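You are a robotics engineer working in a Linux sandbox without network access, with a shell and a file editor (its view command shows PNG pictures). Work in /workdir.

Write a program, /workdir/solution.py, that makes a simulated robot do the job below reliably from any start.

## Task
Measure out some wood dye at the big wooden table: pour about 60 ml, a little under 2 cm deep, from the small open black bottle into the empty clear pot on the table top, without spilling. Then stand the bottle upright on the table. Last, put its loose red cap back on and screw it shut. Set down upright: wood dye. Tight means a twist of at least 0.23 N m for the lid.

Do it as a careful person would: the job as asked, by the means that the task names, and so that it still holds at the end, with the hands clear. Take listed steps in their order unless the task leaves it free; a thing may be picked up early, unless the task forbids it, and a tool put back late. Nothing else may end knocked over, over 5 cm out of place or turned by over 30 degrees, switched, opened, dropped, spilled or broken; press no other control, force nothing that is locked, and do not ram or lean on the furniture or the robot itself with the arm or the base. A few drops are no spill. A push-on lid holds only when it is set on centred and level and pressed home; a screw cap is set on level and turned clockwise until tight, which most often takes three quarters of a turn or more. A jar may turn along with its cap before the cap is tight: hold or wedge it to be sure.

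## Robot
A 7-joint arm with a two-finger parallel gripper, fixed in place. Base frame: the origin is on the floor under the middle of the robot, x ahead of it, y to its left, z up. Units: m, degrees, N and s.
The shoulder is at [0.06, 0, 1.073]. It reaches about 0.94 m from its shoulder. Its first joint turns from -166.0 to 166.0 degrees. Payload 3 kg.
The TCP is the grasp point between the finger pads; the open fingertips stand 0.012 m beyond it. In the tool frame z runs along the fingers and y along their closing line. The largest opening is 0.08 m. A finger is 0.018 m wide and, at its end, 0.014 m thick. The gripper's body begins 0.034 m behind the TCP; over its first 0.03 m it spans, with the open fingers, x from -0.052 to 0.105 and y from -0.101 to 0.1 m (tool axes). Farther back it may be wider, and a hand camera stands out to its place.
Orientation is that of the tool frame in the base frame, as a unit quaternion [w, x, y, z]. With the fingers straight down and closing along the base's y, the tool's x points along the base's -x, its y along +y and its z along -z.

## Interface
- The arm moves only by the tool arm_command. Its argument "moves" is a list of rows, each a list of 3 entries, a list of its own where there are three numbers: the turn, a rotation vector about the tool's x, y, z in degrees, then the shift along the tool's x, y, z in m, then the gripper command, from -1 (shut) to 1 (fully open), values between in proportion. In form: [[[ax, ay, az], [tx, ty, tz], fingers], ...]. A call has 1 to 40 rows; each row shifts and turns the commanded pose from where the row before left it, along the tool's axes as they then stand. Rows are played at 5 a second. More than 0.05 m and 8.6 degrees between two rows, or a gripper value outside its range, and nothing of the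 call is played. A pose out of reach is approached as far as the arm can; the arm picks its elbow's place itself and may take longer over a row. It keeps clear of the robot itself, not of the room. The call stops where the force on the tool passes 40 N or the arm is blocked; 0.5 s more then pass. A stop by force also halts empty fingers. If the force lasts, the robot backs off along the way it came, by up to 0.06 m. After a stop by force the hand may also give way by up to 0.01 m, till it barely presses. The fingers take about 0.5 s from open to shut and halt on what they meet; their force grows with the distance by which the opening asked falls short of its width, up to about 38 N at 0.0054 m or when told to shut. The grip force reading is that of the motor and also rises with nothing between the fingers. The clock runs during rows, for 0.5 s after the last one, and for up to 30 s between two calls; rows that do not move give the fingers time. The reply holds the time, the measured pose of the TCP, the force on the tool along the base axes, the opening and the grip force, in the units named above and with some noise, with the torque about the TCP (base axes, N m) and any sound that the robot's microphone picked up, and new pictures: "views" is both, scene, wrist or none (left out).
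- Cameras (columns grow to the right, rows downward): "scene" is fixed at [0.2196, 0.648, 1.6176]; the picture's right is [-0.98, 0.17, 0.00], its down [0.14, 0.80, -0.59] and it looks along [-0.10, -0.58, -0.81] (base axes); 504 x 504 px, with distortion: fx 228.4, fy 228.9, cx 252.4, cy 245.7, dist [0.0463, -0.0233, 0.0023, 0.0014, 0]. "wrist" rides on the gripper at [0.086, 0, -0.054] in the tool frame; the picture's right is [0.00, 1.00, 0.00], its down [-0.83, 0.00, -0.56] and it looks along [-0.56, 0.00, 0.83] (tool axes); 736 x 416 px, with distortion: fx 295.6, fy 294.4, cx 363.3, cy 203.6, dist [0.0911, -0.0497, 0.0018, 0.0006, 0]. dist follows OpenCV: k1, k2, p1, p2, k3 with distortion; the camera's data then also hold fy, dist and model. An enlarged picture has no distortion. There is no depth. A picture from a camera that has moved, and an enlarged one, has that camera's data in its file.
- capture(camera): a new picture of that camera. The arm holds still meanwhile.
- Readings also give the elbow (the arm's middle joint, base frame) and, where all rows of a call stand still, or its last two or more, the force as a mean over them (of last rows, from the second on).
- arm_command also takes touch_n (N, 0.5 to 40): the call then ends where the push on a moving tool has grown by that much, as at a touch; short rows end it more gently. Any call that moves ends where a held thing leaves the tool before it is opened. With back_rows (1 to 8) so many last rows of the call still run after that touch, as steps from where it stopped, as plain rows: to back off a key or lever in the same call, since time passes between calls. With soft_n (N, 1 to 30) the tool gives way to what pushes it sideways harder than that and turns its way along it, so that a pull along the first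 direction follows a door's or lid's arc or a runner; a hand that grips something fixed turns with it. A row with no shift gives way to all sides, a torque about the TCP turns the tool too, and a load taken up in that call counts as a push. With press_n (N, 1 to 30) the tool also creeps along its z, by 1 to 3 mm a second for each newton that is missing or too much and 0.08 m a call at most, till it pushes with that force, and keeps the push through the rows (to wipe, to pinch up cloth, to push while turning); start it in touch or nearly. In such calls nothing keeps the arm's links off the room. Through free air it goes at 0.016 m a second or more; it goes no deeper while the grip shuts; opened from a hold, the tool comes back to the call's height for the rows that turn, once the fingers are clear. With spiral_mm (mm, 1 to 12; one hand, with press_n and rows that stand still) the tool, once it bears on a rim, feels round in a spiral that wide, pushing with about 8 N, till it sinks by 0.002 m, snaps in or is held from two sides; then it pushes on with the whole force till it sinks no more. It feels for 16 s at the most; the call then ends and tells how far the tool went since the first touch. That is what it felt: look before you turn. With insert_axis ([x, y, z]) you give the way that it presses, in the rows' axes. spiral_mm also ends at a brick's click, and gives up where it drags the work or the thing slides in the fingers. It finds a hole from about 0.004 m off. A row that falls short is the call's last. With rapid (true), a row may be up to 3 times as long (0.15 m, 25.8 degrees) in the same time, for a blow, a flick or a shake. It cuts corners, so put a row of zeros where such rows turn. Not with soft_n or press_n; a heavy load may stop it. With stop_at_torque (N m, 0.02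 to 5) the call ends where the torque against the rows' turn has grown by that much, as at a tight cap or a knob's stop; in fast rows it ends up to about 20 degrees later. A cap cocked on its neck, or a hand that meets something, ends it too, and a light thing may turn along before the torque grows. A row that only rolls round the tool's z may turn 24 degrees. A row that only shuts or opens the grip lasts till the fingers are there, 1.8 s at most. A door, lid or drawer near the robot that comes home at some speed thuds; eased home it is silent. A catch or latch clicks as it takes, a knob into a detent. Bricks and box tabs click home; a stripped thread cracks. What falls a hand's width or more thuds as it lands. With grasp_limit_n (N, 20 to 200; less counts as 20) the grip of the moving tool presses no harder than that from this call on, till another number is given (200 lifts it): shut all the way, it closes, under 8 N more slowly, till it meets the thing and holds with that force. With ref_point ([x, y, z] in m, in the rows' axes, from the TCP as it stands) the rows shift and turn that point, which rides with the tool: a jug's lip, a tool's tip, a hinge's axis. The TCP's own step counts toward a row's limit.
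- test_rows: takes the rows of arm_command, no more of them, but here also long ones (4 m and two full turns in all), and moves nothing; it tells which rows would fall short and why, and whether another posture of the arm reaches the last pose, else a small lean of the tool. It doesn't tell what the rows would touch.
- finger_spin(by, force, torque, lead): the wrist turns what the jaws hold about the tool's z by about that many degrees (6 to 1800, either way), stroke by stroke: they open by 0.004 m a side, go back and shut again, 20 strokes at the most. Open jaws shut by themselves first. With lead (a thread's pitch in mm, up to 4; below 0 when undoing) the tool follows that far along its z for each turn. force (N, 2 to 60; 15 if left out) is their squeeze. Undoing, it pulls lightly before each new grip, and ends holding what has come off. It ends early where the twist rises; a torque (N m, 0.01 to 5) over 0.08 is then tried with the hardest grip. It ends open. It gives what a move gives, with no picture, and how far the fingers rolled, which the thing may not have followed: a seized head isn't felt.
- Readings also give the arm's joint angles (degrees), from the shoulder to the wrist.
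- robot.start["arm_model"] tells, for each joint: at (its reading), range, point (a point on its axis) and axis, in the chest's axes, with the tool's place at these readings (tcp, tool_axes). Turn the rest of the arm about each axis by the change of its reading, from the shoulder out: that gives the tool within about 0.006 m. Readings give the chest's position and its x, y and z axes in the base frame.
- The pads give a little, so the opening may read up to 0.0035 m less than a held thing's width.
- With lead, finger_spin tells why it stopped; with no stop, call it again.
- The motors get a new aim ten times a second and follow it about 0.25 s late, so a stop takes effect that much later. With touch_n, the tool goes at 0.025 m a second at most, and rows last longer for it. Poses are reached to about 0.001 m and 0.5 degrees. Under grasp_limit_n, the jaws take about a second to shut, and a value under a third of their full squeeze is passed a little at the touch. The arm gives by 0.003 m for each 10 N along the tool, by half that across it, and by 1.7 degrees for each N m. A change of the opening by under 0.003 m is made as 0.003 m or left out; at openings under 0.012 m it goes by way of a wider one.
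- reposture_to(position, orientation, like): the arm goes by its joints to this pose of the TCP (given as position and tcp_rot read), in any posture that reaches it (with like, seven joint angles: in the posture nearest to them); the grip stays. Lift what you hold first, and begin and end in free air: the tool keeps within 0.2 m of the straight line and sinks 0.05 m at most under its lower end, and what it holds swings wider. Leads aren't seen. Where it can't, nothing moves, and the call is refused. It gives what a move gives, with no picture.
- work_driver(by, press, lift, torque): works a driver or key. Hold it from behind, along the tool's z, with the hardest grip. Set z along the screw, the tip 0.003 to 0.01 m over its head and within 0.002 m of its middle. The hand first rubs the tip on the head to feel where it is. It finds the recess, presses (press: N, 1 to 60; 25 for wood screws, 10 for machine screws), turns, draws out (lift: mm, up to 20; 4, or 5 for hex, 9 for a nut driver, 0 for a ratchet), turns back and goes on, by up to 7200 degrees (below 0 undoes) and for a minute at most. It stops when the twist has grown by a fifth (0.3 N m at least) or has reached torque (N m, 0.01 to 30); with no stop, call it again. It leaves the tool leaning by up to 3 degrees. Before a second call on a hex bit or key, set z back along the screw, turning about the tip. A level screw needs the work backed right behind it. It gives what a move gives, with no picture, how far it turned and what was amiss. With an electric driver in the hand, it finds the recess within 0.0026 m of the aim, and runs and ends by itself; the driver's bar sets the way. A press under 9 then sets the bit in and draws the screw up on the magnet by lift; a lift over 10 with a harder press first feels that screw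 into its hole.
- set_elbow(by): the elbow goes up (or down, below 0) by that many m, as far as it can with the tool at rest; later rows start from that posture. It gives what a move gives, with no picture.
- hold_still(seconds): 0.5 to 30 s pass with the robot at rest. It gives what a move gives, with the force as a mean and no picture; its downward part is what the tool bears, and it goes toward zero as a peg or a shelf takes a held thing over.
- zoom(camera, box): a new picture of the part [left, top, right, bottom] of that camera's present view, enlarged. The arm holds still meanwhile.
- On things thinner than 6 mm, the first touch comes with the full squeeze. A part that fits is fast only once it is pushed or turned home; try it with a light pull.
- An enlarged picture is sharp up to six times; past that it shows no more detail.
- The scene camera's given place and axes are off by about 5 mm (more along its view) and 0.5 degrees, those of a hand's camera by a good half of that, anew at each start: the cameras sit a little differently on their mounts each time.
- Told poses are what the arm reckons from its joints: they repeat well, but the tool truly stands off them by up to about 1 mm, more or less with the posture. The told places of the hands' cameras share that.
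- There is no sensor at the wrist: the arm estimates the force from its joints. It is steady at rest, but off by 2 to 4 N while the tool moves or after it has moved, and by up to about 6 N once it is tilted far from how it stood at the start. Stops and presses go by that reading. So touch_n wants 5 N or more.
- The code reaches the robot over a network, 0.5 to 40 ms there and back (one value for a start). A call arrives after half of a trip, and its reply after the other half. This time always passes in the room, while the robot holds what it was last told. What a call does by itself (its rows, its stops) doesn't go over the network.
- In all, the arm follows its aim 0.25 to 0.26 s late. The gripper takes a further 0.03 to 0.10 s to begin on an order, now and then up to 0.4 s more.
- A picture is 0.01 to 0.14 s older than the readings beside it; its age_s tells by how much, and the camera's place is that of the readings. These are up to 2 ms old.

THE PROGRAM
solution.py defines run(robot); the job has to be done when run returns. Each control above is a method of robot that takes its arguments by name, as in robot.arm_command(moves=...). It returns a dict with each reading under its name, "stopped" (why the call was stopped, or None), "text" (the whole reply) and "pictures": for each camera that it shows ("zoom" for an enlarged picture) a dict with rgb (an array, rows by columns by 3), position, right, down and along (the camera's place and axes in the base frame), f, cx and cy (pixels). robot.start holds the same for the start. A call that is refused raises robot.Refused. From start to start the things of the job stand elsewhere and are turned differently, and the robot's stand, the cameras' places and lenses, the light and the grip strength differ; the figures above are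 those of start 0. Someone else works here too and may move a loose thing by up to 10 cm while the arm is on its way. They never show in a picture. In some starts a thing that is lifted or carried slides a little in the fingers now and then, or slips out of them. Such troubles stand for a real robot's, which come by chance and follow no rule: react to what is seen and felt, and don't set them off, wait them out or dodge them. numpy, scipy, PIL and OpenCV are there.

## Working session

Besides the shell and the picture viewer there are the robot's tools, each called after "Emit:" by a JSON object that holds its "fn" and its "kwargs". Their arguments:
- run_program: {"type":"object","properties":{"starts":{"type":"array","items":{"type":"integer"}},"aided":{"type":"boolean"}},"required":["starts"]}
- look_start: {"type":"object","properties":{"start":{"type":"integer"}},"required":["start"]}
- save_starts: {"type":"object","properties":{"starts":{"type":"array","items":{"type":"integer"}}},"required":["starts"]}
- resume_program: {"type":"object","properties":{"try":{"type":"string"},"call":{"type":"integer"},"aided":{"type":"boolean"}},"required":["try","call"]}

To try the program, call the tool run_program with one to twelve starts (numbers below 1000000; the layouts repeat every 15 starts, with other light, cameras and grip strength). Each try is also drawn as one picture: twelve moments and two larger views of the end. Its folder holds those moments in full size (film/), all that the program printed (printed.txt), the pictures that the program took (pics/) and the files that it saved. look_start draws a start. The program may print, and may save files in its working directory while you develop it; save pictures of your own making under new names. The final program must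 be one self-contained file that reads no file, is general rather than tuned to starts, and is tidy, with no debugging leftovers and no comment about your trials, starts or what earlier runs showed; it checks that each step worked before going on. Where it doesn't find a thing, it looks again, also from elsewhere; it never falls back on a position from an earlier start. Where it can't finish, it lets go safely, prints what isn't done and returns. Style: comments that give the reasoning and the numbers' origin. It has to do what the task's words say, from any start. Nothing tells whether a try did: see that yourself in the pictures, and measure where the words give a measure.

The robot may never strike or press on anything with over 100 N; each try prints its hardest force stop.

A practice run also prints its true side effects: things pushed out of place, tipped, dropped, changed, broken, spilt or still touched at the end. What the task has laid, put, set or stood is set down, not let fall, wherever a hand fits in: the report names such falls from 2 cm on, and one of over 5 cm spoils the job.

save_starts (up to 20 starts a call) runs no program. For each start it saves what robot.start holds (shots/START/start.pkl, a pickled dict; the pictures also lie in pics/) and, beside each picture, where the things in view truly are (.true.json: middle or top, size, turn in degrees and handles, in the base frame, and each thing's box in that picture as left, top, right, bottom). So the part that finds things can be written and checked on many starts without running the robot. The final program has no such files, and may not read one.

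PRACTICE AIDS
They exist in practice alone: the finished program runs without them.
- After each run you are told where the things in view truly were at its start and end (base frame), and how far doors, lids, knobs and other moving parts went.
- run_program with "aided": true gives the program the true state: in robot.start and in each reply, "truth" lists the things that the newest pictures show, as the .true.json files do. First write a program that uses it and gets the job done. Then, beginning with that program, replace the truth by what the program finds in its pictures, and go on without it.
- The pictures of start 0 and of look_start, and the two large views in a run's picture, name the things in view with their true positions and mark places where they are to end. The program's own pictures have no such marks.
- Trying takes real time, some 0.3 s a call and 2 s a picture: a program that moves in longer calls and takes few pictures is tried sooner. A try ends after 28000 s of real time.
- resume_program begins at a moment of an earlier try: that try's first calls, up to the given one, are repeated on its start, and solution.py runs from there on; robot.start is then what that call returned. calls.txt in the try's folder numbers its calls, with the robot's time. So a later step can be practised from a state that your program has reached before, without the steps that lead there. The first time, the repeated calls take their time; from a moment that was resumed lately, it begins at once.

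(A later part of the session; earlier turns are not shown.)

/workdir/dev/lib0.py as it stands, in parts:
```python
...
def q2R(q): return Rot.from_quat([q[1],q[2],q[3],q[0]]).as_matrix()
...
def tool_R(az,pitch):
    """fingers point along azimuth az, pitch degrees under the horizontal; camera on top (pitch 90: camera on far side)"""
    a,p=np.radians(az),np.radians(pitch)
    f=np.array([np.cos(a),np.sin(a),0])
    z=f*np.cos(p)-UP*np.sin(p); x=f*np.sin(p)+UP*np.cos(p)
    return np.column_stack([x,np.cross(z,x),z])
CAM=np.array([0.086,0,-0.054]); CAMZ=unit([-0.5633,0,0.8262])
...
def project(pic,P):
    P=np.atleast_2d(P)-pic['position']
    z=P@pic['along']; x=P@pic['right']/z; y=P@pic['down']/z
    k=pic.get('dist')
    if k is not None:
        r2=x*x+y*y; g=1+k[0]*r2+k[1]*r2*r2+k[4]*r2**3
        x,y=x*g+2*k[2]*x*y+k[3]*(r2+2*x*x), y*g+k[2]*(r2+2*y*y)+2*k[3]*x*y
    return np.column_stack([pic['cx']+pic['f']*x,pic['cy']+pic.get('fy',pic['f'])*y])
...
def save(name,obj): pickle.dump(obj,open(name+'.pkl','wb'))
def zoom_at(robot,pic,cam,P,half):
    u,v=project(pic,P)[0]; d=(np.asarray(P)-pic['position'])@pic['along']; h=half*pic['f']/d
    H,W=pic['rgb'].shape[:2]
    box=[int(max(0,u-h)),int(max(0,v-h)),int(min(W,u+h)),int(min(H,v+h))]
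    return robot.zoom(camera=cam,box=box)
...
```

```bash
cd /workdir; cat > dev/a1.py <<'EOF'
Z=[0,0,0]
def heading(az): return np.array([np.cos(np.radians(az)),np.sin(np.radians(az)),0])
def bearing(p): return np.degrees(np.arctan2(p[1],p[0]-0.06))
class Arm2:
    def __init__(s,robot):
        s.r=robot; s.grip=1.0; s.T={}; s.take(robot.start); s.ap,s.aR=s.p,s.R; s.log=[]
    def take(s,rep):
        s.rep=rep
        if 'position' in rep:
            s.p=np.array(rep['position']); s.R=q2R(rep['tcp_rot']); s.q=np.array(rep['joint angles'])
        for t in rep.get('truth',[]):
            if t['name']=='lid' and abs(t['size'][0]-0.036)>0.001: continue
            old=s.T.get(t['name'])
            if old and 'size' in t and 'centre' in t and np.linalg.norm(np.subtract(old['centre'],t['centre']))>0.003 and s.grip>0:
                print('MOVED',t['name'],old['centre'],t['centre'],'time',rep.get('time'),'tcp',s.p)
            s.T[t['name']]=t
        if rep.get('sound'): print('SOUND',rep['sound'],rep.get('time'))
        return rep
    def rows(s,poses,step,ang):
        p,R=s.ap,s.aR; out=[]
        for p1,R1 in poses:
            rv=Rot.from_matrix(R.T@R1).as_rotvec(); d=np.asarray(p1)-p
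            n=max(1,int(np.ceil(max(np.linalg.norm(d)/step,np.degrees(np.linalg.norm(rv))/ang))))
            for i in range(n):
                out.append([np.degrees(rv/n).tolist(),(R.T@d/n).tolist(),s.grip]); R=R@Rot.from_rotvec(rv/n).as_matrix()
            p=np.asarray(p1,float)
        return out
    def play(s,rows,**k):
        for i in range(0,len(rows),40):
            rep=s.take(s.r.arm_command(moves=rows[i:i+40],**k))
            if rep['stopped']:
                if 'touch_n' not in k: print('STOP',rep['stopped'],rep['time'])
                break
        return rep
    def go(s,poses,step=0.04,ang=7.0,**k):
        rep=s.play(s.rows(poses,step,ang),**k); p,R=poses[-1]
        e=s.p-p; er=Rot.from_matrix(R.T@s.R).as_rotvec()
        if rep['stopped'] or np.linalg.norm(e)>0.004 or np.linalg.norm(er)>0.03:
            if 'touch_n' not in k: print('OFF',np.round(e*1000,1),np.round(np.degrees(er),1),s.q,rep['time'])
            s.ap,s.aR=s.p,s.R
        else: s.ap,s.aR=p+0.3*e,R@Rot.from_rotvec(0.3*er).as_matrix()
        return rep
    def fingers(s,g,**k):
        s.grip=g; return s.play([[Z,Z,g]],**k)
    def snap(s,tag,zooms=()):
        r=s.take(s.r.capture(camera='wrist')); pic=r['pictures']['wrist']
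        rec=dict(tag=tag,pic=pic,p=s.p,R=s.R,q=s.q,truth=dict(s.T),z={})
        for name,P,half in zooms:
            u,v=project(pic,P)[0]
            if 10<u<726 and 5<v<410: rec['z'][name]=zoom_at(s.r,pic,'wrist',P,half)['pictures']['zoom']
        s.log.append(rec); return pic
    def at(s,name): return np.array(s.T[name]['centre'])
HG=0.080
def pour_pose(P,az,th):
    R=tool_R(az,th); above=np.interp(th,[0,45,60,70,85,95],[0.17,0.085,0.056,0.04,0.025,0.02])
    lip=np.r_[P[:2],0.954+above]-heading(az)*np.interp(th,[0,60],[0.05,0.003])
    return lip-R@np.array([0.148-HG,0,0.015+0.002]),R
def run(robot):
    A=Arm2(robot)
    try: job(robot,A)
    finally: save('log',A.log)
def job(robot,A):
    b=lambda:A.at('wood dye bottle'); pot=lambda:A.at('odds pot')
    tab=A.T['main table']; U=heading(tab['yaw']); V=heading(tab['yaw']+90); O=np.array(tab['top'])
    if 'lid' not in A.T: A.T['lid']=dict(centre=list(O-0.265*U-0.303*V+[0,0,0.008]))
    cap=lambda:A.at('lid')
    def inhand(tag):
        t=A.T['wood dye bottle']; print(tag,'t',A.rep.get('time'),'bottle in tool',np.round(A.R.T@(b()-A.p)*1000),'tilt',t['tilt'],'tool',round(float(np.degrees(np.arccos(A.R[2,0]))),1),'q',A.q)
    # search view
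    az=25
    for k,d in enumerate([-0.03,0.03]):
        A.go([(np.array([0.06,0,1.27])+0.45*heading(az)+d*heading(az+90),tool_R(az+180,90))]); A.snap('s%d'%k)
    M=(b()+pot())/2; M[2]=0.87; azM=bearing(M)
    def view(T,az,pitch,dist,side=0):
        R=tool_R(az,pitch); return T-R@CAMZ*dist-R@CAM+side*R[:,1],R
    def both(): return [('collar',b()+[0,0,0.058],0.03),('cap',cap(),0.03)]
    N=(b()+cap())/2; N[2]=0.87+0.05
    A.go([view(N,azM+180,90,0.36)]); A.snap('c0',both())
    A.go([view(N,azM+270,90,0.36)]); A.snap('c1',both())
    azG=bearing(b())-35
    for k,d in enumerate([-0.10,-0.05,0.05,0.10]):
        p,R=view(M+[0,0,0],azM-10,56,0.42,d)
        A.go([(p,R)]); A.snap('t%d'%k,both() if k==1 else [('pot',pot(),0.08)] if k==3 else [])
    A.go([view(N,azG,10,0.30)]); A.snap('c2',both())
    for attempt in range(3):
        B=b(); azG=bearing(B)-35; f=heading(azG); R=tool_R(azG,0); G=np.r_[B[:2],0.87+HG]-0.002*f
        A.go([(G-0.10*f+[0,0,0.04],R)]); A.snap('pre',both()[:1])
        if np.linalg.norm(b()-B)>0.003: continue
        A.go([(G-0.05*f,R)],step=0.02); A.snap('pre2')
        if np.linalg.norm(b()-B)<0.003: break
        A.go([(G-0.10*f+[0,0,0.04],R)])
    A.go([(G,R)],step=0.015); A.snap('at'); inhand('at')
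    r=A.fingers(-1); print('grip',r['finger_gap'],r['finger_force']); A.snap('shut'); inhand('shut')
    r=A.go([(G+[0,0,0.015],R)],step=0.005); A.snap('lift'); inhand('lift')
    r=A.go([(G+[0,0,0.18],R)],step=0.02); A.snap('lift2'); inhand('lift2')
    if r['finger_gap']<0.05: print('LOST'); return
    def level(tag):
        P=pot(); azP=bearing(P)-50; R=tool_R(azP,0); p=np.r_[P[:2],0.87]+R@[0.05,0.125,-0.13]
        A.go([(np.r_[p[:2],1.08],R),(p,R)],step=0.02,ang=4); robot.hold_still(seconds=1)
        A.snap(tag,[('pot',pot()-[0,0,0.005],0.06)]); inhand(tag)
        A.go([(np.r_[p[:2],1.08],R)],step=0.02)
    P=pot(); azP=bearing(P)-50; R=tool_R(azP,0); p=np.r_[P[:2],0.87]+R@[0.26,0.125,-0.13]
    A.go([(p,R)],step=0.02,ang=4)
    level('lev0')
    last=66
    for top in [74,78,82,86,90]:
        P=pot(); azP=bearing(P)-50
        A.go([pour_pose(P,azP,t) for t in [15,30,45,60,last-4]],step=0.02,ang=4)
        for th in range(last+2,top+1,2):
            A.go([pour_pose(P,azP,th)],step=0.01,ang=1); robot.hold_still(seconds=1.5)
            A.snap('p%d'%th,[('floor',pot()-[0,0,0.04],0.05)])
        inhand('p%d'%top)
        robot.hold_still(seconds=2); last=top
        A.go([pour_pose(P,azP,t) for t in [top-8,60,45,30,15]],step=0.02,ang=4)
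        level('lev%d'%top)
    S=O-0.40*U-0.29*V
    azG=bearing(S)-35; f=heading(azG); R=tool_R(azG,0); G=S+[0,0,HG]-0.002*f
    A.go([(A.p+[0,0,0.05],A.aR),(G+[0,0,0.18],R),(G+[0,0,0.02],R)],step=0.02,ang=4); A.snap('down'); inhand('down')
    r=A.go([(G-[0,0,0.015],R)],step=0.002,touch_n=6); print('set',A.p-G,r['contact_force'])
    A.fingers(1); A.go([(G-0.10*f,R),(G-0.10*f+[0,0,0.2],R)],step=0.03); A.snap('stood',both())
    C=cap(); azC=tab['yaw']+225
    A.grip=0.4
    A.go([(C+[0,0,0.33]-0.08*V,tool_R(azG,90)),(C+[0,0,0.3],tool_R(azG-90,90)),(C+[0,0,0.2],tool_R(azC,90))]); A.snap('cap0',both())
    C=cap(); R=tool_R(azC,90)
    A.go([(C+[0,0,0.2],R),(C+[0,0,0.06],R)],step=0.03); A.snap('cap1',both()[1:])
    if np.linalg.norm(cap()-C)>0.003: print('cap moved late'); return
    A.go([(C+[0,0,0.007],R)],step=0.01); r=A.fingers(-1); print('cap grip',r['finger_gap'],r['finger_force'])
    A.go([(C+[0,0,0.21],R)],step=0.02); A.snap('cap2',both()[1:]); print('cap in tool',np.round(A.R.T@(cap()-A.p)*1000),A.T['lid'].get('tilt'))
    B=b(); a0=azC+A.q[6]+195+(bearing(B)-bearing(C))
    A.go([(np.r_[B[:2],1.09],tool_R(a,90)) for a in np.linspace(azC,a0,4)[1:]]); R=tool_R(a0,90); A.snap('neck0',both()[:1]); print('j7',A.q[6])
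    B=b()
    A.go([(np.r_[B[:2],1.045],R)],step=0.02); A.snap('neck1',both()[:1]); print('cap in tool',np.round(A.R.T@(cap()-A.p)*1000),A.T['lid'].get('tilt'),'bottle',b())
    r=A.go([(np.r_[B[:2],1.01],R)],step=0.002,touch_n=6); print('touch',A.p)
    def P(tag,rows,**k):
        r=A.play(rows,views='wrist',**k); bt,l=A.T['wood dye bottle'],A.T['lid']
        print(tag,r['position'],r['contact_force'],r['moment'],'j7',A.q[6],'B',bt['centre'],bt['yaw'],'rel',(l['yaw']-bt['yaw'])%360,bt['tilt'],l['centre'][2]); return r
    P('press',[[Z,Z,-1]]*6,press_n=15)
    P('run',[[[0,0,8],Z,-1]]*28,press_n=15)
    r=P('run',[[[0,0,3],Z,-1]]*12,press_n=30)
    r=P('more',[[[0,0,2],[0,0,(36-r['contact_force'][2])*0.00055/6],-1]]*6)
    r=P('jerk',[[[0,0,20],Z,-1]])
    P('open',[[Z,Z,0.5]])
    A.play([[Z,[0,0,-0.03],0.5]]*3); A.snap('end',both()[1:])
EOF
cat dev/lib0.py dev/a1.py > solution.py
```

```text
(no output)
```

Emit:
{"fn": "run_program", "kwargs": {"starts": [1,12], "aided": true}}

```text
start 1: the program ran to its end; ended at 237 s after 170 calls; force stops 0; side effects: none; picture: runs/012_start1/film.png
truly, at the start (base frame, m): wood dye bottle middle [0.419, 0.495, 0.944], turned -177.0 degrees; odds pot middle [0.618, 0.26, 0.912], turned 33.0 degrees; main table top [0.861, 0.458, 0.87], turned -45.0 degrees; release spray can middle [0.544, 0.474, 0.945], turned -165.0 degrees; lid middle [0.46, 0.431, 0.878], turned -135.0 degrees; brass plate middle [0.721, 0.212, 0.873], turned -50.0 degrees; rusty steel bar middle [0.714, 0.346, 0.876], turned -65.0 degrees
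truly, at the end (base frame, m): wood dye bottle middle [0.375, 0.537, 0.944], turned 154.0 degrees; odds pot middle [0.618, 0.26, 0.912], turned 33.0 degrees; main table top [0.861, 0.458, 0.87], turned -45.0 degrees; lid middle [0.375, 0.537, 1.014], turned -172.0 degrees; release spray can middle [0.544, 0.474, 0.945], turned -165.0 degrees; rag middle [0.38, 0.734, 0.895], its own corners [[0.411, 0.7, 0.871], [0.279, 0.681, 0.878], [0.342, 0.668, 0.924], [0.504, 0.723, 0.876]], 16% lying open; rag middle [0.249, 0.668, 0.872], its own corners [[0.2, 0.77, 0.871], [0.139, 0.681, 0.871], [0.302, 0.571, 0.871], [0.35, 0.664, 0.871]], 100% lying open; rag middle [0.562, 0.644, 0.892], its own corners [[0.623, 0.589, 0.871], [0.5, 0.551, 0.871], [0.5, 0.647, 0.878], [0.649, 0.646, 0.877]], 23% lying open; work cap middle [0.49, 0.841, 1.076]; bench vice jaw middle [0.453, 0.907, 1.006], slid to 0.0 (shut -0.014, open 0.036); round file middle [0.782, 0.569, 0.884], turned -50.0 degrees; sanding block middle [0.75, 0.453, 0.886], turned -40.0 degrees; rusty steel bar middle [0.714, 0.346, 0.876], turned -65.0 degrees
truly, parts that move: bench vice jaw slides from -14 (shut) to 36 (open) mm: 0 at the start, 0 to 0 on the way, 0 at the end; bench vice screw turns from -1260 (shut) to 3240 (open) degrees: 0 at the start, 0 to 0 on the way, 0 at the end
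 bottle in tool [-6.  1.  1.] tilt 0 tool 0.0 q [  38.4   20.7   28.5  134.4 -133.2   78.   -26.5]
lift2 t None bottle in tool [-6.  1.  1.] tilt 0 tool 0.1 q [  35.    -1.9   29.1  133.  -122.8   57.4  -38.6]
lev0 t None bottle in tool [-6.  1.  2.] tilt 0 tool 0.0 q [  29.5   15.7   24.7  151.9 -102.9   93.4  -14.9]
p74 t None bottle in tool [-5. -0.  0.] tilt 74 tool 74.0 q [  12.6    6.9   20.8  125.9  -24.4   41.4 -104.4]
lev74 t None bottle in tool [-6.  0.  2.] tilt 0 tool 0.0 q [  28.8   16.    25.4  152.  -103.2   93.8  -14.7]
p78 t None bottle in tool [-5.  0.  1.] tilt 78 tool 78.0 q [  11.2    7.4   21.8  124.5  -18.8   43.6 -109.1]
lev78 t None bottle in tool [-6.  0.  2.] tilt 0 tool 0.0 q [  28.4   16.1   25.8  151.7 -102.8   93.8  -14.8]
p82 t None bottle in tool [-6.  0.  1.] tilt 82 tool 81.9 q [   9.6    8.1   22.8  122.8  -13.9   46.2 -113.4]
lev82 t None bottle in tool [-6.  0.  2.] tilt 0 tool 0.0 q [  27.9   16.2   26.2  151.9 -103.1   93.9  -14.8]
p86 t None bottle in tool [-7.  0.  1.] tilt 86 tool 85.9 q [   8.2    9.    23.6  121.1   -9.4   48.9 -117.4]
lev86 t None bottle in tool [-6.  0.  1.] tilt 0 tool 0.2 q [  29.6   15.7   24.5  151.9 -102.8   93.2  -14.9]
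p90 t None bottle in tool [-6.  1.  1.] tilt 90 tool 90.1 q [   9.     9.8   22.1  118.9   -4.4   52.1 -121.4]
lev90 t None bottle in tool [-6.  1.  2.] tilt 0 tool 0.1 q [  29.1   16.1   25.   151.8 -103.1   93.7  -14.6]
down t None bottle in tool [-6. -0.  1.] tilt 0 tool 0.3 q [  40.1   22.1   32.2  132.9 -134.3   78.6  -28.2]
set [1.42070787e-03 3.53961047e-04 1.00000000e-04] [-2.9, -4.7, -1.7]
cap grip 0.0347 33.2
cap in tool [ 0. -0.  6.] 0
j7 -192.7
cap in tool [-0.  0.  7.] 0 bottle [0.375 0.535 0.944]
touch [0.3749 0.5353 1.0229]
press [0.375, 0.5362, 1.0225] [-4.9, -2.4, 16.1] [-0.12, 0.01, 0.18] j7 -192.6 B [0.375, 0.536, 0.944] -171.0 rel 290.0 0 1.016
run [0.3755, 0.5365, 1.0202] [-3.1, -0.5, 12.9] [-0.01, -0.16, -0.02] j7 28.0 B [0.376, 0.536, 0.944] -173.0 rel 68.0 0 1.014
run [0.3756, 0.538, 1.0196] [-2.7, 0.5, 28.2] [-0.22, -0.16, 0.19] j7 63.4 B [0.376, 0.538, 0.944] -178.0 rel 37.0 0 1.014
more [0.3762, 0.5387, 1.0193] [-1.6, -1.5, 34.4] [0.02, 0.16, 0.21] j7 74.8 B [0.376, 0.538, 0.944] 173.0 rel 35.0 0 1.014
jerk [0.3767, 0.5379, 1.019] [-2.1, -2.4, 36.3] [-0.12, -0.05, 0.31] j7 94.1 B [0.377, 0.538, 0.944] 154.0 rel 34.0 0 1.014
open [0.3766, 0.5387, 1.0188] [-1.2, -2.4, 0.5] [0.36, -0.01, 0.01] j7 94.3 B [0.376, 0.538, 0.944] 154.0 rel 34.0 0 1.014

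start 12: the program ran to its end; ended at 236 s after 170 calls; force stops 0; side effects: none; picture: runs/012_start12/film.png
truly, at the start (base frame, m): wood dye bottle middle [0.68, 0.092, 0.944], turned 169.0 degrees; odds pot middle [0.61, -0.162, 0.912], turned -113.0 degrees; main table top [0.932, -0.285, 0.87], turned -90.0 degrees; lid middle [0.63, -0.02, 0.878], turned 180.0 degrees; release spray can middle [0.72, -0.05, 0.945], turned 150.0 degrees
truly, at the end (base frame, m): wood dye bottle middle [0.636, 0.119, 0.944], turned 138.0 degrees; odds pot middle [0.61, -0.162, 0.912], turned -113.0 degrees; main table top [0.932, -0.285, 0.87], turned -90.0 degrees; lid middle [0.636, 0.119, 1.014], turned 102.0 degrees; release spray can middle [0.72, -0.05, 0.945], turned 150.0 degrees; rag middle [0.788, 0.25, 0.895], its own corners [[0.786, 0.204, 0.871], [0.679, 0.284, 0.878], [0.715, 0.23, 0.924], [0.867, 0.155, 0.876]], 16% lying open; rag middle [0.649, 0.296, 0.872], its own corners [[0.685, 0.403, 0.871], [0.58, 0.383, 0.871], [0.617, 0.19, 0.871], [0.717, 0.221, 0.871]], 100% lying open; rag middle [0.853, 0.057, 0.892], its own corners [[0.857, -0.025, 0.871], [0.743, 0.036, 0.871], [0.811, 0.104, 0.878], [0.915, -0.002, 0.877]], 23% lying open; work cap middle [0.941, 0.248, 1.076]; bench vice jaw middle [0.962, 0.321, 1.006], slid to 0.0 (shut -0.014, open 0.036); round file middle [0.955, -0.151, 0.884], turned -95.0 degrees; sanding block middle [0.85, -0.21, 0.886], turned -85.0 degrees; rusty steel bar middle [0.75, -0.26, 0.876], turned -110.0 degrees
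truly, parts that move: bench vice jaw slides from -14 (shut) to 36 (open) mm: 0 at the start, 0 to 0 on the way, 0 at the end; bench vice screw turns from -1260 (shut) to 3240 (open) degrees: 0 at the start, 0 to 0 on the way, 0 at the end
l 0.0 q [ -90.9  -95.2  113.5  125.7   66.8  -20.5 -140.2]
lift t None bottle in tool [-6. -0.  2.] tilt 0 tool 0.0 q [ -91.8  -91.2  113.3  126.3   66.3  -22.4 -143.2]
lift2 t None bottle in tool [-5. -1.  2.] tilt 0 tool 0.1 q [ -88.1  -71.3   98.4  132.1   50.4  -21.3 -150.8]
lev0 t None bottle in tool [-5. -1.  2.] tilt 0 tool 0.1 q [-63.3 -95.5 122.2 164.3  22.9  16.5 -80.1]
p74 t None bottle in tool [-6. -1.  3.] tilt 74 tool 73.9 q [ -97.6  -23.6   89.4  134.7   15.8   38.  -131.9]
lev74 t None bottle in tool [-6. -0.  2.] tilt 0 tool 0.1 q [-63.4 -95.2 122.  164.3  22.2  16.6 -79.5]
p78 t None bottle in tool [-6. -1.  2.] tilt 78 tool 78.2 q [ -99.9  -20.2   90.6  133.    15.7   41.2 -132.8]
lev78 t None bottle in tool [-5. -0.  2.] tilt 0 tool 0.2 q [-63.5 -94.9 121.7 164.5  20.5  16.3 -77.9]
p82 t None bottle in tool [-5. -0.  3.] tilt 82 tool 81.8 q [-102.5  -18.    92.3  131.4   16.    44.3 -134. ]
lev82 t None bottle in tool [-6. -1.  2.] tilt 0 tool 0.0 q [-63.5 -94.8 121.3 164.2  20.4  16.9 -78.3]
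p86 t None bottle in tool [-6. -1.  2.] tilt 86 tool 85.9 q [-106.8  -15.5   95.6  129.4   16.2   48.  -134.8]
lev86 t None bottle in tool [-6. -0.  2.] tilt 0 tool 0.1 q [-63.9 -94.2 120.7 164.5  18.4  16.4 -77. ]
p90 t None bottle in tool [-7. -0.  3.] tilt 90 tool 90.2 q [-112.6  -13.   100.2  127.2   16.8   51.7 -136.2]
lev90 t None bottle in tool [-6. -0.  2.] tilt 0 tool 0.4 q [-64.3 -93.2 119.7 164.8  14.3  15.9 -74.5]
down t None bottle in tool [-6. -0.  2.] tilt 0 tool 0.2 q [-79.1 -99.1 106.2 141.2  27.1 -18.5 -99.4]
set [-0.0004704  -0.00050781  0.        ] [-1.7, 2.7, 0.1]
cap grip 0.0348 28.3
cap in tool [-0. -0.  7.] 0
j7 -180.2
cap in tool [ 0. -0.  7.] 1 bottle [0.642 0.114 0.944]
touch [0.6423 0.1147 1.0233]
press [0.6425, 0.1142, 1.0233] [-0.3, 1.9, 15.7] [0.07, 0.11, -0.09] j7 -182.5 B [0.642, 0.115, 0.944] 172.0 rel 220.0 1 1.017
run [0.6431, 0.1143, 1.0208] [1.2, 2.4, 13.2] [0.08, -0.08, -0.12] j7 29.8 B [0.644, 0.114, 0.944] 165.0 rel 3.0 0 1.014
run [0.6435, 0.113, 1.0205] [2.0, 1.2, 28.8] [0.0, -0.01, -0.06] j7 64.7 B [0.644, 0.113, 0.944] 163.0 rel 329.0 0 1.014
more [0.6437, 0.1126, 1.0188] [1.5, 0.7, 34.9] [-0.02, 0.5, 0.1] j7 76.6 B [0.644, 0.113, 0.944] 158.0 rel 324.0 0 1.014
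jerk [0.6428, 0.1128, 1.0187] [0.6, -0.6, 34.4] [0.1, 0.2, -0.02] j7 95.8 B [0.643, 0.113, 0.944] 138.0 rel 325.0 0 1.014
open [0.6435, 0.1137, 1.0188] [0.7, 1.4, -1.7] [-0.04, -0.01, -0.12] j7 96.0 B [0.636, 0.119, 0.944] 138.0 rel 324.0 0 1.014
```

```bash
cd /workdir; ls; ls dev runs; cat dev/lib0.py; cat dev/a1.py
```

```text
dev
pics
runs
shots
solution.py
start0
dev:
a1.py
e1.py
e10.py
e2.py
e3.py
e4.py
e5.py
e6.py
e7.py
e8.py
e9.py
kin.py
lib0.py
meas.py
mont.py
t1.py
vol.py

runs:
002_start0
003_start0
004_start0
005_start0
006_start0
007_start0
008_start0
009_start0
010_start0
011_start0
012_start1
012_start12
import numpy as np, cv2, pickle, time
from scipy.spatial.transform import Rotation as Rot
UP=np.array([0,0,1.])
def unit(v):
    v=np.asarray(v,float); return v/np.linalg.norm(v)
def q2R(q): return Rot.from_quat([q[1],q[2],q[3],q[0]]).as_matrix()
def R2q(R):
    x,y,z,w=Rot.from_matrix(R).as_quat(); return [float(w),float(x),float(y),float(z)]
def turn(axis,deg): return Rot.from_rotvec(unit(axis)*np.radians(deg)).as_matrix()
def tool_R(az,pitch):
    """fingers point along azimuth az, pitch degrees under the horizontal; camera on top (pitch 90: camera on far side)"""
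    a,p=np.radians(az),np.radians(pitch)
    f=np.array([np.cos(a),np.sin(a),0])
    z=f*np.cos(p)-UP*np.sin(p); x=f*np.sin(p)+UP*np.cos(p)
    return np.column_stack([x,np.cross(z,x),z])
CAM=np.array([0.086,0,-0.054]); CAMZ=unit([-0.5633,0,0.8262])
class Arm:
    def __init__(s,robot):
        s.r=robot; s.grip=1.0; s.take(robot.start); s.n=0
    def take(s,rep):
        s.rep=rep; s.p=np.array(rep['position']); s.R=q2R(rep['tcp_rot']); s.q=np.array(rep['joint angles']); return rep
    def rows(s,poses,step=0.04,ang=7.0,p0=None,R0=None):
        p=s.p if p0 is None else p0; R=s.R if R0 is None else R0; out=[]
        for p1,R1 in poses:
            rv=Rot.from_matrix(R.T@R1).as_rotvec(); d=np.asarray(p1)-p
            n=max(1,int(np.ceil(max(np.linalg.norm(d)/step,np.degrees(np.linalg.norm(rv))/ang))))
            for i in range(n):
                out.append([np.degrees(rv/n).tolist(),(R.T@d/n).tolist(),s.grip]); R=R@Rot.from_rotvec(rv/n).as_matrix()
            p=np.asarray(p1,float)
        return out
    def play(s,rows,**k):
        for i in range(0,len(rows),40):
            rep=s.take(s.r.arm_command(moves=rows[i:i+40],**k))
            if rep['stopped']: print('STOP',rep['stopped']); break
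        return rep
    def go(s,p,R,step=0.04,ang=7.0,**k):
        rep=s.play(s.rows([(p,R)],step,ang),**k)
        print('go err mm',np.round((s.p-p)*1000,1),'deg',np.round(np.degrees(Rot.from_matrix(R.T@s.R).as_rotvec()),2),'q',s.q,'F',rep['contact_force'],'t',rep['time'])
        return rep
    def fingers(s,g,**k):
        s.grip=g; return s.play([[[0,0,0],[0,0,0],g]],**k)
def project(pic,P):
    P=np.atleast_2d(P)-pic['position']
    z=P@pic['along']; x=P@pic['right']/z; y=P@pic['down']/z
    k=pic.get('dist')
    if k is not None:
        r2=x*x+y*y; g=1+k[0]*r2+k[1]*r2*r2+k[4]*r2**3
        x,y=x*g+2*k[2]*x*y+k[3]*(r2+2*x*x), y*g+k[2]*(r2+2*y*y)+2*k[3]*x*y
    return np.column_stack([pic['cx']+pic['f']*x,pic['cy']+pic.get('fy',pic['f'])*y])
def rays(pic,uv):
    uv=np.atleast_2d(np.asarray(uv,float))
    xd=(uv[:,0]-pic['cx'])/pic['f']; yd=(uv[:,1]-pic['cy'])/pic.get('fy',pic['f'])
    x,y=xd.copy(),yd.copy(); k=pic.get('dist')
    if k is not None:
        for _ in range(12):
            r2=x*x+y*y; g=1+k[0]*r2+k[1]*r2*r2+k[4]*r2**3
            x,y=(xd-2*k[2]*x*y-k[3]*(r2+2*x*x))/g,(yd-k[2]*(r2+2*y*y)-2*k[3]*x*y)/g
    return np.outer(x,pic['right'])+np.outer(y,pic['down'])+pic['along']
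def on_plane(pic,uv,z):
    d=rays(pic,uv); return pic['position']+d*((z-pic['position'][2])/d[:,2])[:,None]
def save(name,obj): pickle.dump(obj,open(name+'.pkl','wb'))
def zoom_at(robot,pic,cam,P,half):
    u,v=project(pic,P)[0]; d=(np.asarray(P)-pic['position'])@pic['along']; h=half*pic['f']/d
    H,W=pic['rgb'].shape[:2]
    box=[int(max(0,u-h)),int(max(0,v-h)),int(min(W,u+h)),int(min(H,v+h))]
    return robot.zoom(camera=cam,box=box)
def truth(rep,name):
    for t in rep.get('truth',[]):
        if t['name']==name: return t
Z=[0,0,0]
def heading(az): return np.array([np.cos(np.radians(az)),np.sin(np.radians(az)),0])
def bearing(p): return np.degrees(np.arctan2(p[1],p[0]-0.06))
class Arm2:
    def __init__(s,robot):
        s.r=robot; s.grip=1.0; s.T={}; s.take(robot.start); s.ap,s.aR=s.p,s.R; s.log=[]
    def take(s,rep):
        s.rep=rep
        if 'position' in rep:
            s.p=np.array(rep['position']); s.R=q2R(rep['tcp_rot']); s.q=np.array(rep['joint angles'])
        for t in rep.get('truth',[]):
            if t['name']=='lid' and abs(t['size'][0]-0.036)>0.001: continue
            old=s.T.get(t['name'])
            if old and 'size' in t and 'centre' in t and np.linalg.norm(np.subtract(old['centre'],t['centre']))>0.003 and s.grip>0:
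                print('MOVED',t['name'],old['centre'],t['centre'],'time',rep.get('time'),'tcp',s.p)
            s.T[t['name']]=t
        if rep.get('sound'): print('SOUND',rep['sound'],rep.get('time'))
        return rep
    def rows(s,poses,step,ang):
        p,R=s.ap,s.aR; out=[]
        for p1,R1 in poses:
            rv=Rot.from_matrix(R.T@R1).as_rotvec(); d=np.asarray(p1)-p
            n=max(1,int(np.ceil(max(np.linalg.norm(d)/step,np.degrees(np.linalg.norm(rv))/ang))))
            for i in range(n):
                out.append([np.degrees(rv/n).tolist(),(R.T@d/n).tolist(),s.grip]); R=R@Rot.from_rotvec(rv/n).as_matrix()
            p=np.asarray(p1,float)
        return out
    def play(s,rows,**k):
        for i in range(0,len(rows),40):
            rep=s.take(s.r.arm_command(moves=rows[i:i+40],**k))
            if rep['stopped']:
                if 'touch_n' not in k: print('STOP',rep['stopped'],rep['time'])
                break
        return rep
    def go(s,poses,step=0.04,ang=7.0,**k):
        rep=s.play(s.rows(poses,step,ang),**k); p,R=poses[-1]
        e=s.p-p; er=Rot.from_matrix(R.T@s.R).as_rotvec()
        if rep['stopped'] or np.linalg.norm(e)>0.004 or np.linalg.norm(er)>0.03:
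            if 'touch_n' not in k: print('OFF',np.round(e*1000,1),np.round(np.degrees(er),1),s.q,rep['time'])
            s.ap,s.aR=s.p,s.R
        else: s.ap,s.aR=p+0.3*e,R@Rot.from_rotvec(0.3*er).as_matrix()
        return rep
    def fingers(s,g,**k):
        s.grip=g; return s.play([[Z,Z,g]],**k)
    def snap(s,tag,zooms=()):
        r=s.take(s.r.capture(camera='wrist')); pic=r['pictures']['wrist']
        rec=dict(tag=tag,pic=pic,p=s.p,R=s.R,q=s.q,truth=dict(s.T),z={})
        for name,P,half in zooms:
            u,v=project(pic,P)[0]
            if 10<u<726 and 5<v<410: rec['z'][name]=zoom_at(s.r,pic,'wrist',P,half)['pictures']['zoom']
        s.log.append(rec); return pic
    def at(s,name): return np.array(s.T[name]['centre'])
HG=0.080
def pour_pose(P,az,th):
    R=tool_R(az,th); above=np.interp(th,[0,45,60,70,85,95],[0.17,0.085,0.056,0.04,0.025,0.02])
    lip=np.r_[P[:2],0.954+above]-heading(az)*np.interp(th,[0,60],[0.05,0.003])
    return lip-R@np.array([0.148-HG,0,0.015+0.002]),R
def run(robot):
    A=Arm2(robot)
    try: job(robot,A)
    finally: save('log',A.log)
def job(robot,A):
    b=lambda:A.at('wood dye bottle'); pot=lambda:A.at('odds pot')
    tab=A.T['main table']; U=heading(tab['yaw']); V=heading(tab['yaw']+90); O=np.array(tab['top'])
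    if 'lid' not in A.T: A.T['lid']=dict(centre=list(O-0.265*U-0.303*V+[0,0,0.008]))
    cap=lambda:A.at('lid')
    def inhand(tag):
        t=A.T['wood dye bottle']; print(tag,'t',A.rep.get('time'),'bottle in tool',np.round(A.R.T@(b()-A.p)*1000),'tilt',t['tilt'],'tool',round(float(np.degrees(np.arccos(A.R[2,0]))),1),'q',A.q)
    # search view
    az=25
    for k,d in enumerate([-0.03,0.03]):
        A.go([(np.array([0.06,0,1.27])+0.45*heading(az)+d*heading(az+90),tool_R(az+180,90))]); A.snap('s%d'%k)
    M=(b()+pot())/2; M[2]=0.87; azM=bearing(M)
    def view(T,az,pitch,dist,side=0):
        R=tool_R(az,pitch); return T-R@CAMZ*dist-R@CAM+side*R[:,1],R
    def both(): return [('collar',b()+[0,0,0.058],0.03),('cap',cap(),0.03)]
    N=(b()+cap())/2; N[2]=0.87+0.05
    A.go([view(N,azM+180,90,0.36)]); A.snap('c0',both())
    A.go([view(N,azM+270,90,0.36)]); A.snap('c1',both())
    azG=bearing(b())-35
    for k,d in enumerate([-0.10,-0.05,0.05,0.10]):
        p,R=view(M+[0,0,0],azM-10,56,0.42,d)
        A.go([(p,R)]); A.snap('t%d'%k,both() if k==1 else [('pot',pot(),0.08)] if k==3 else [])
    A.go([view(N,azG,10,0.30)]); A.snap('c2',both())
    for attempt in range(3):
        B=b(); azG=bearing(B)-35; f=heading(azG); R=tool_R(azG,0); G=np.r_[B[:2],0.87+HG]-0.002*f
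        A.go([(G-0.10*f+[0,0,0.04],R)]); A.snap('pre',both()[:1])
        if np.linalg.norm(b()-B)>0.003: continue
        A.go([(G-0.05*f,R)],step=0.02); A.snap('pre2')
        if np.linalg.norm(b()-B)<0.003: break
        A.go([(G-0.10*f+[0,0,0.04],R)])
    A.go([(G,R)],step=0.015); A.snap('at'); inhand('at')
    r=A.fingers(-1); print('grip',r['finger_gap'],r['finger_force']); A.snap('shut'); inhand('shut')
    r=A.go([(G+[0,0,0.015],R)],step=0.005); A.snap('lift'); inhand('lift')
    r=A.go([(G+[0,0,0.18],R)],step=0.02); A.snap('lift2'); inhand('lift2')
    if r['finger_gap']<0.05: print('LOST'); return
    def level(tag):
        P=pot(); azP=bearing(P)-50; R=tool_R(azP,0); p=np.r_[P[:2],0.87]+R@[0.05,0.125,-0.13]
        A.go([(np.r_[p[:2],1.08],R),(p,R)],step=0.02,ang=4); robot.hold_still(seconds=1)
        A.snap(tag,[('pot',pot()-[0,0,0.005],0.06)]); inhand(tag)
        A.go([(np.r_[p[:2],1.08],R)],step=0.02)
    P=pot(); azP=bearing(P)-50; R=tool_R(azP,0); p=np.r_[P[:2],0.87]+R@[0.26,0.125,-0.13]
    A.go([(p,R)],step=0.02,ang=4)
    level('lev0')
    last=66
    for top in [74,78,82,86,90]:
        P=pot(); azP=bearing(P)-50
        A.go([pour_pose(P,azP,t) for t in [15,30,45,60,last-4]],step=0.02,ang=4)
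        for th in range(last+2,top+1,2):
            A.go([pour_pose(P,azP,th)],step=0.01,ang=1); robot.hold_still(seconds=1.5)
            A.snap('p%d'%th,[('floor',pot()-[0,0,0.04],0.05)])
        inhand('p%d'%top)
        robot.hold_still(seconds=2); last=top
        A.go([pour_pose(P,azP,t) for t in [top-8,60,45,30,15]],step=0.02,ang=4)
        level('lev%d'%top)
    S=O-0.40*U-0.29*V
    azG=bearing(S)-35; f=heading(azG); R=tool_R(azG,0); G=S+[0,0,HG]-0.002*f
    A.go([(A.p+[0,0,0.05],A.aR),(G+[0,0,0.18],R),(G+[0,0,0.02],R)],step=0.02,ang=4); A.snap('down'); inhand('down')
    r=A.go([(G-[0,0,0.015],R)],step=0.002,touch_n=6); print('set',A.p-G,r['contact_force'])
    A.fingers(1); A.go([(G-0.10*f,R),(G-0.10*f+[0,0,0.2],R)],step=0.03); A.snap('stood',both())
    C=cap(); azC=tab['yaw']+225
    A.grip=0.4
    A.go([(C+[0,0,0.33]-0.08*V,tool_R(azG,90)),(C+[0,0,0.3],tool_R(azG-90,90)),(C+[0,0,0.2],tool_R(azC,90))]); A.snap('cap0',both())
    C=cap(); R=tool_R(azC,90)
    A.go([(C+[0,0,0.2],R),(C+[0,0,0.06],R)],step=0.03); A.snap('cap1',both()[1:])
    if np.linalg.norm(cap()-C)>0.003: print('cap moved late'); return
    A.go([(C+[0,0,0.007],R)],step=0.01); r=A.fingers(-1); print('cap grip',r['finger_gap'],r['finger_force'])
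    A.go([(C+[0,0,0.21],R)],step=0.02); A.snap('cap2',both()[1:]); print('cap in tool',np.round(A.R.T@(cap()-A.p)*1000),A.T['lid'].get('tilt'))
    B=b(); a0=azC+A.q[6]+195+(bearing(B)-bearing(C))
    A.go([(np.r_[B[:2],1.09],tool_R(a,90)) for a in np.linspace(azC,a0,4)[1:]]); R=tool_R(a0,90); A.snap('neck0',both()[:1]); print('j7',A.q[6])
    B=b()
    A.go([(np.r_[B[:2],1.045],R)],step=0.02); A.snap('neck1',both()[:1]); print('cap in tool',np.round(A.R.T@(cap()-A.p)*1000),A.T['lid'].get('tilt'),'bottle',b())
    r=A.go([(np.r_[B[:2],1.01],R)],step=0.002,touch_n=6); print('touch',A.p)
    def P(tag,rows,**k):
        r=A.play(rows,views='wrist',**k); bt,l=A.T['wood dye bottle'],A.T['lid']
        print(tag,r['position'],r['contact_force'],r['moment'],'j7',A.q[6],'B',bt['centre'],bt['yaw'],'rel',(l['yaw']-bt['yaw'])%360,bt['tilt'],l['centre'][2]); return r
    P('press',[[Z,Z,-1]]*6,press_n=15)
    P('run',[[[0,0,8],Z,-1]]*28,press_n=15)
    r=P('run',[[[0,0,3],Z,-1]]*12,press_n=30)
    r=P('more',[[[0,0,2],[0,0,(36-r['contact_force'][2])*0.00055/6],-1]]*6)
    r=P('jerk',[[[0,0,20],Z,-1]])
    P('open',[[Z,Z,0.5]])
    A.play([[Z,[0,0,-0.03],0.5]]*3); A.snap('end',both()[1:])
```

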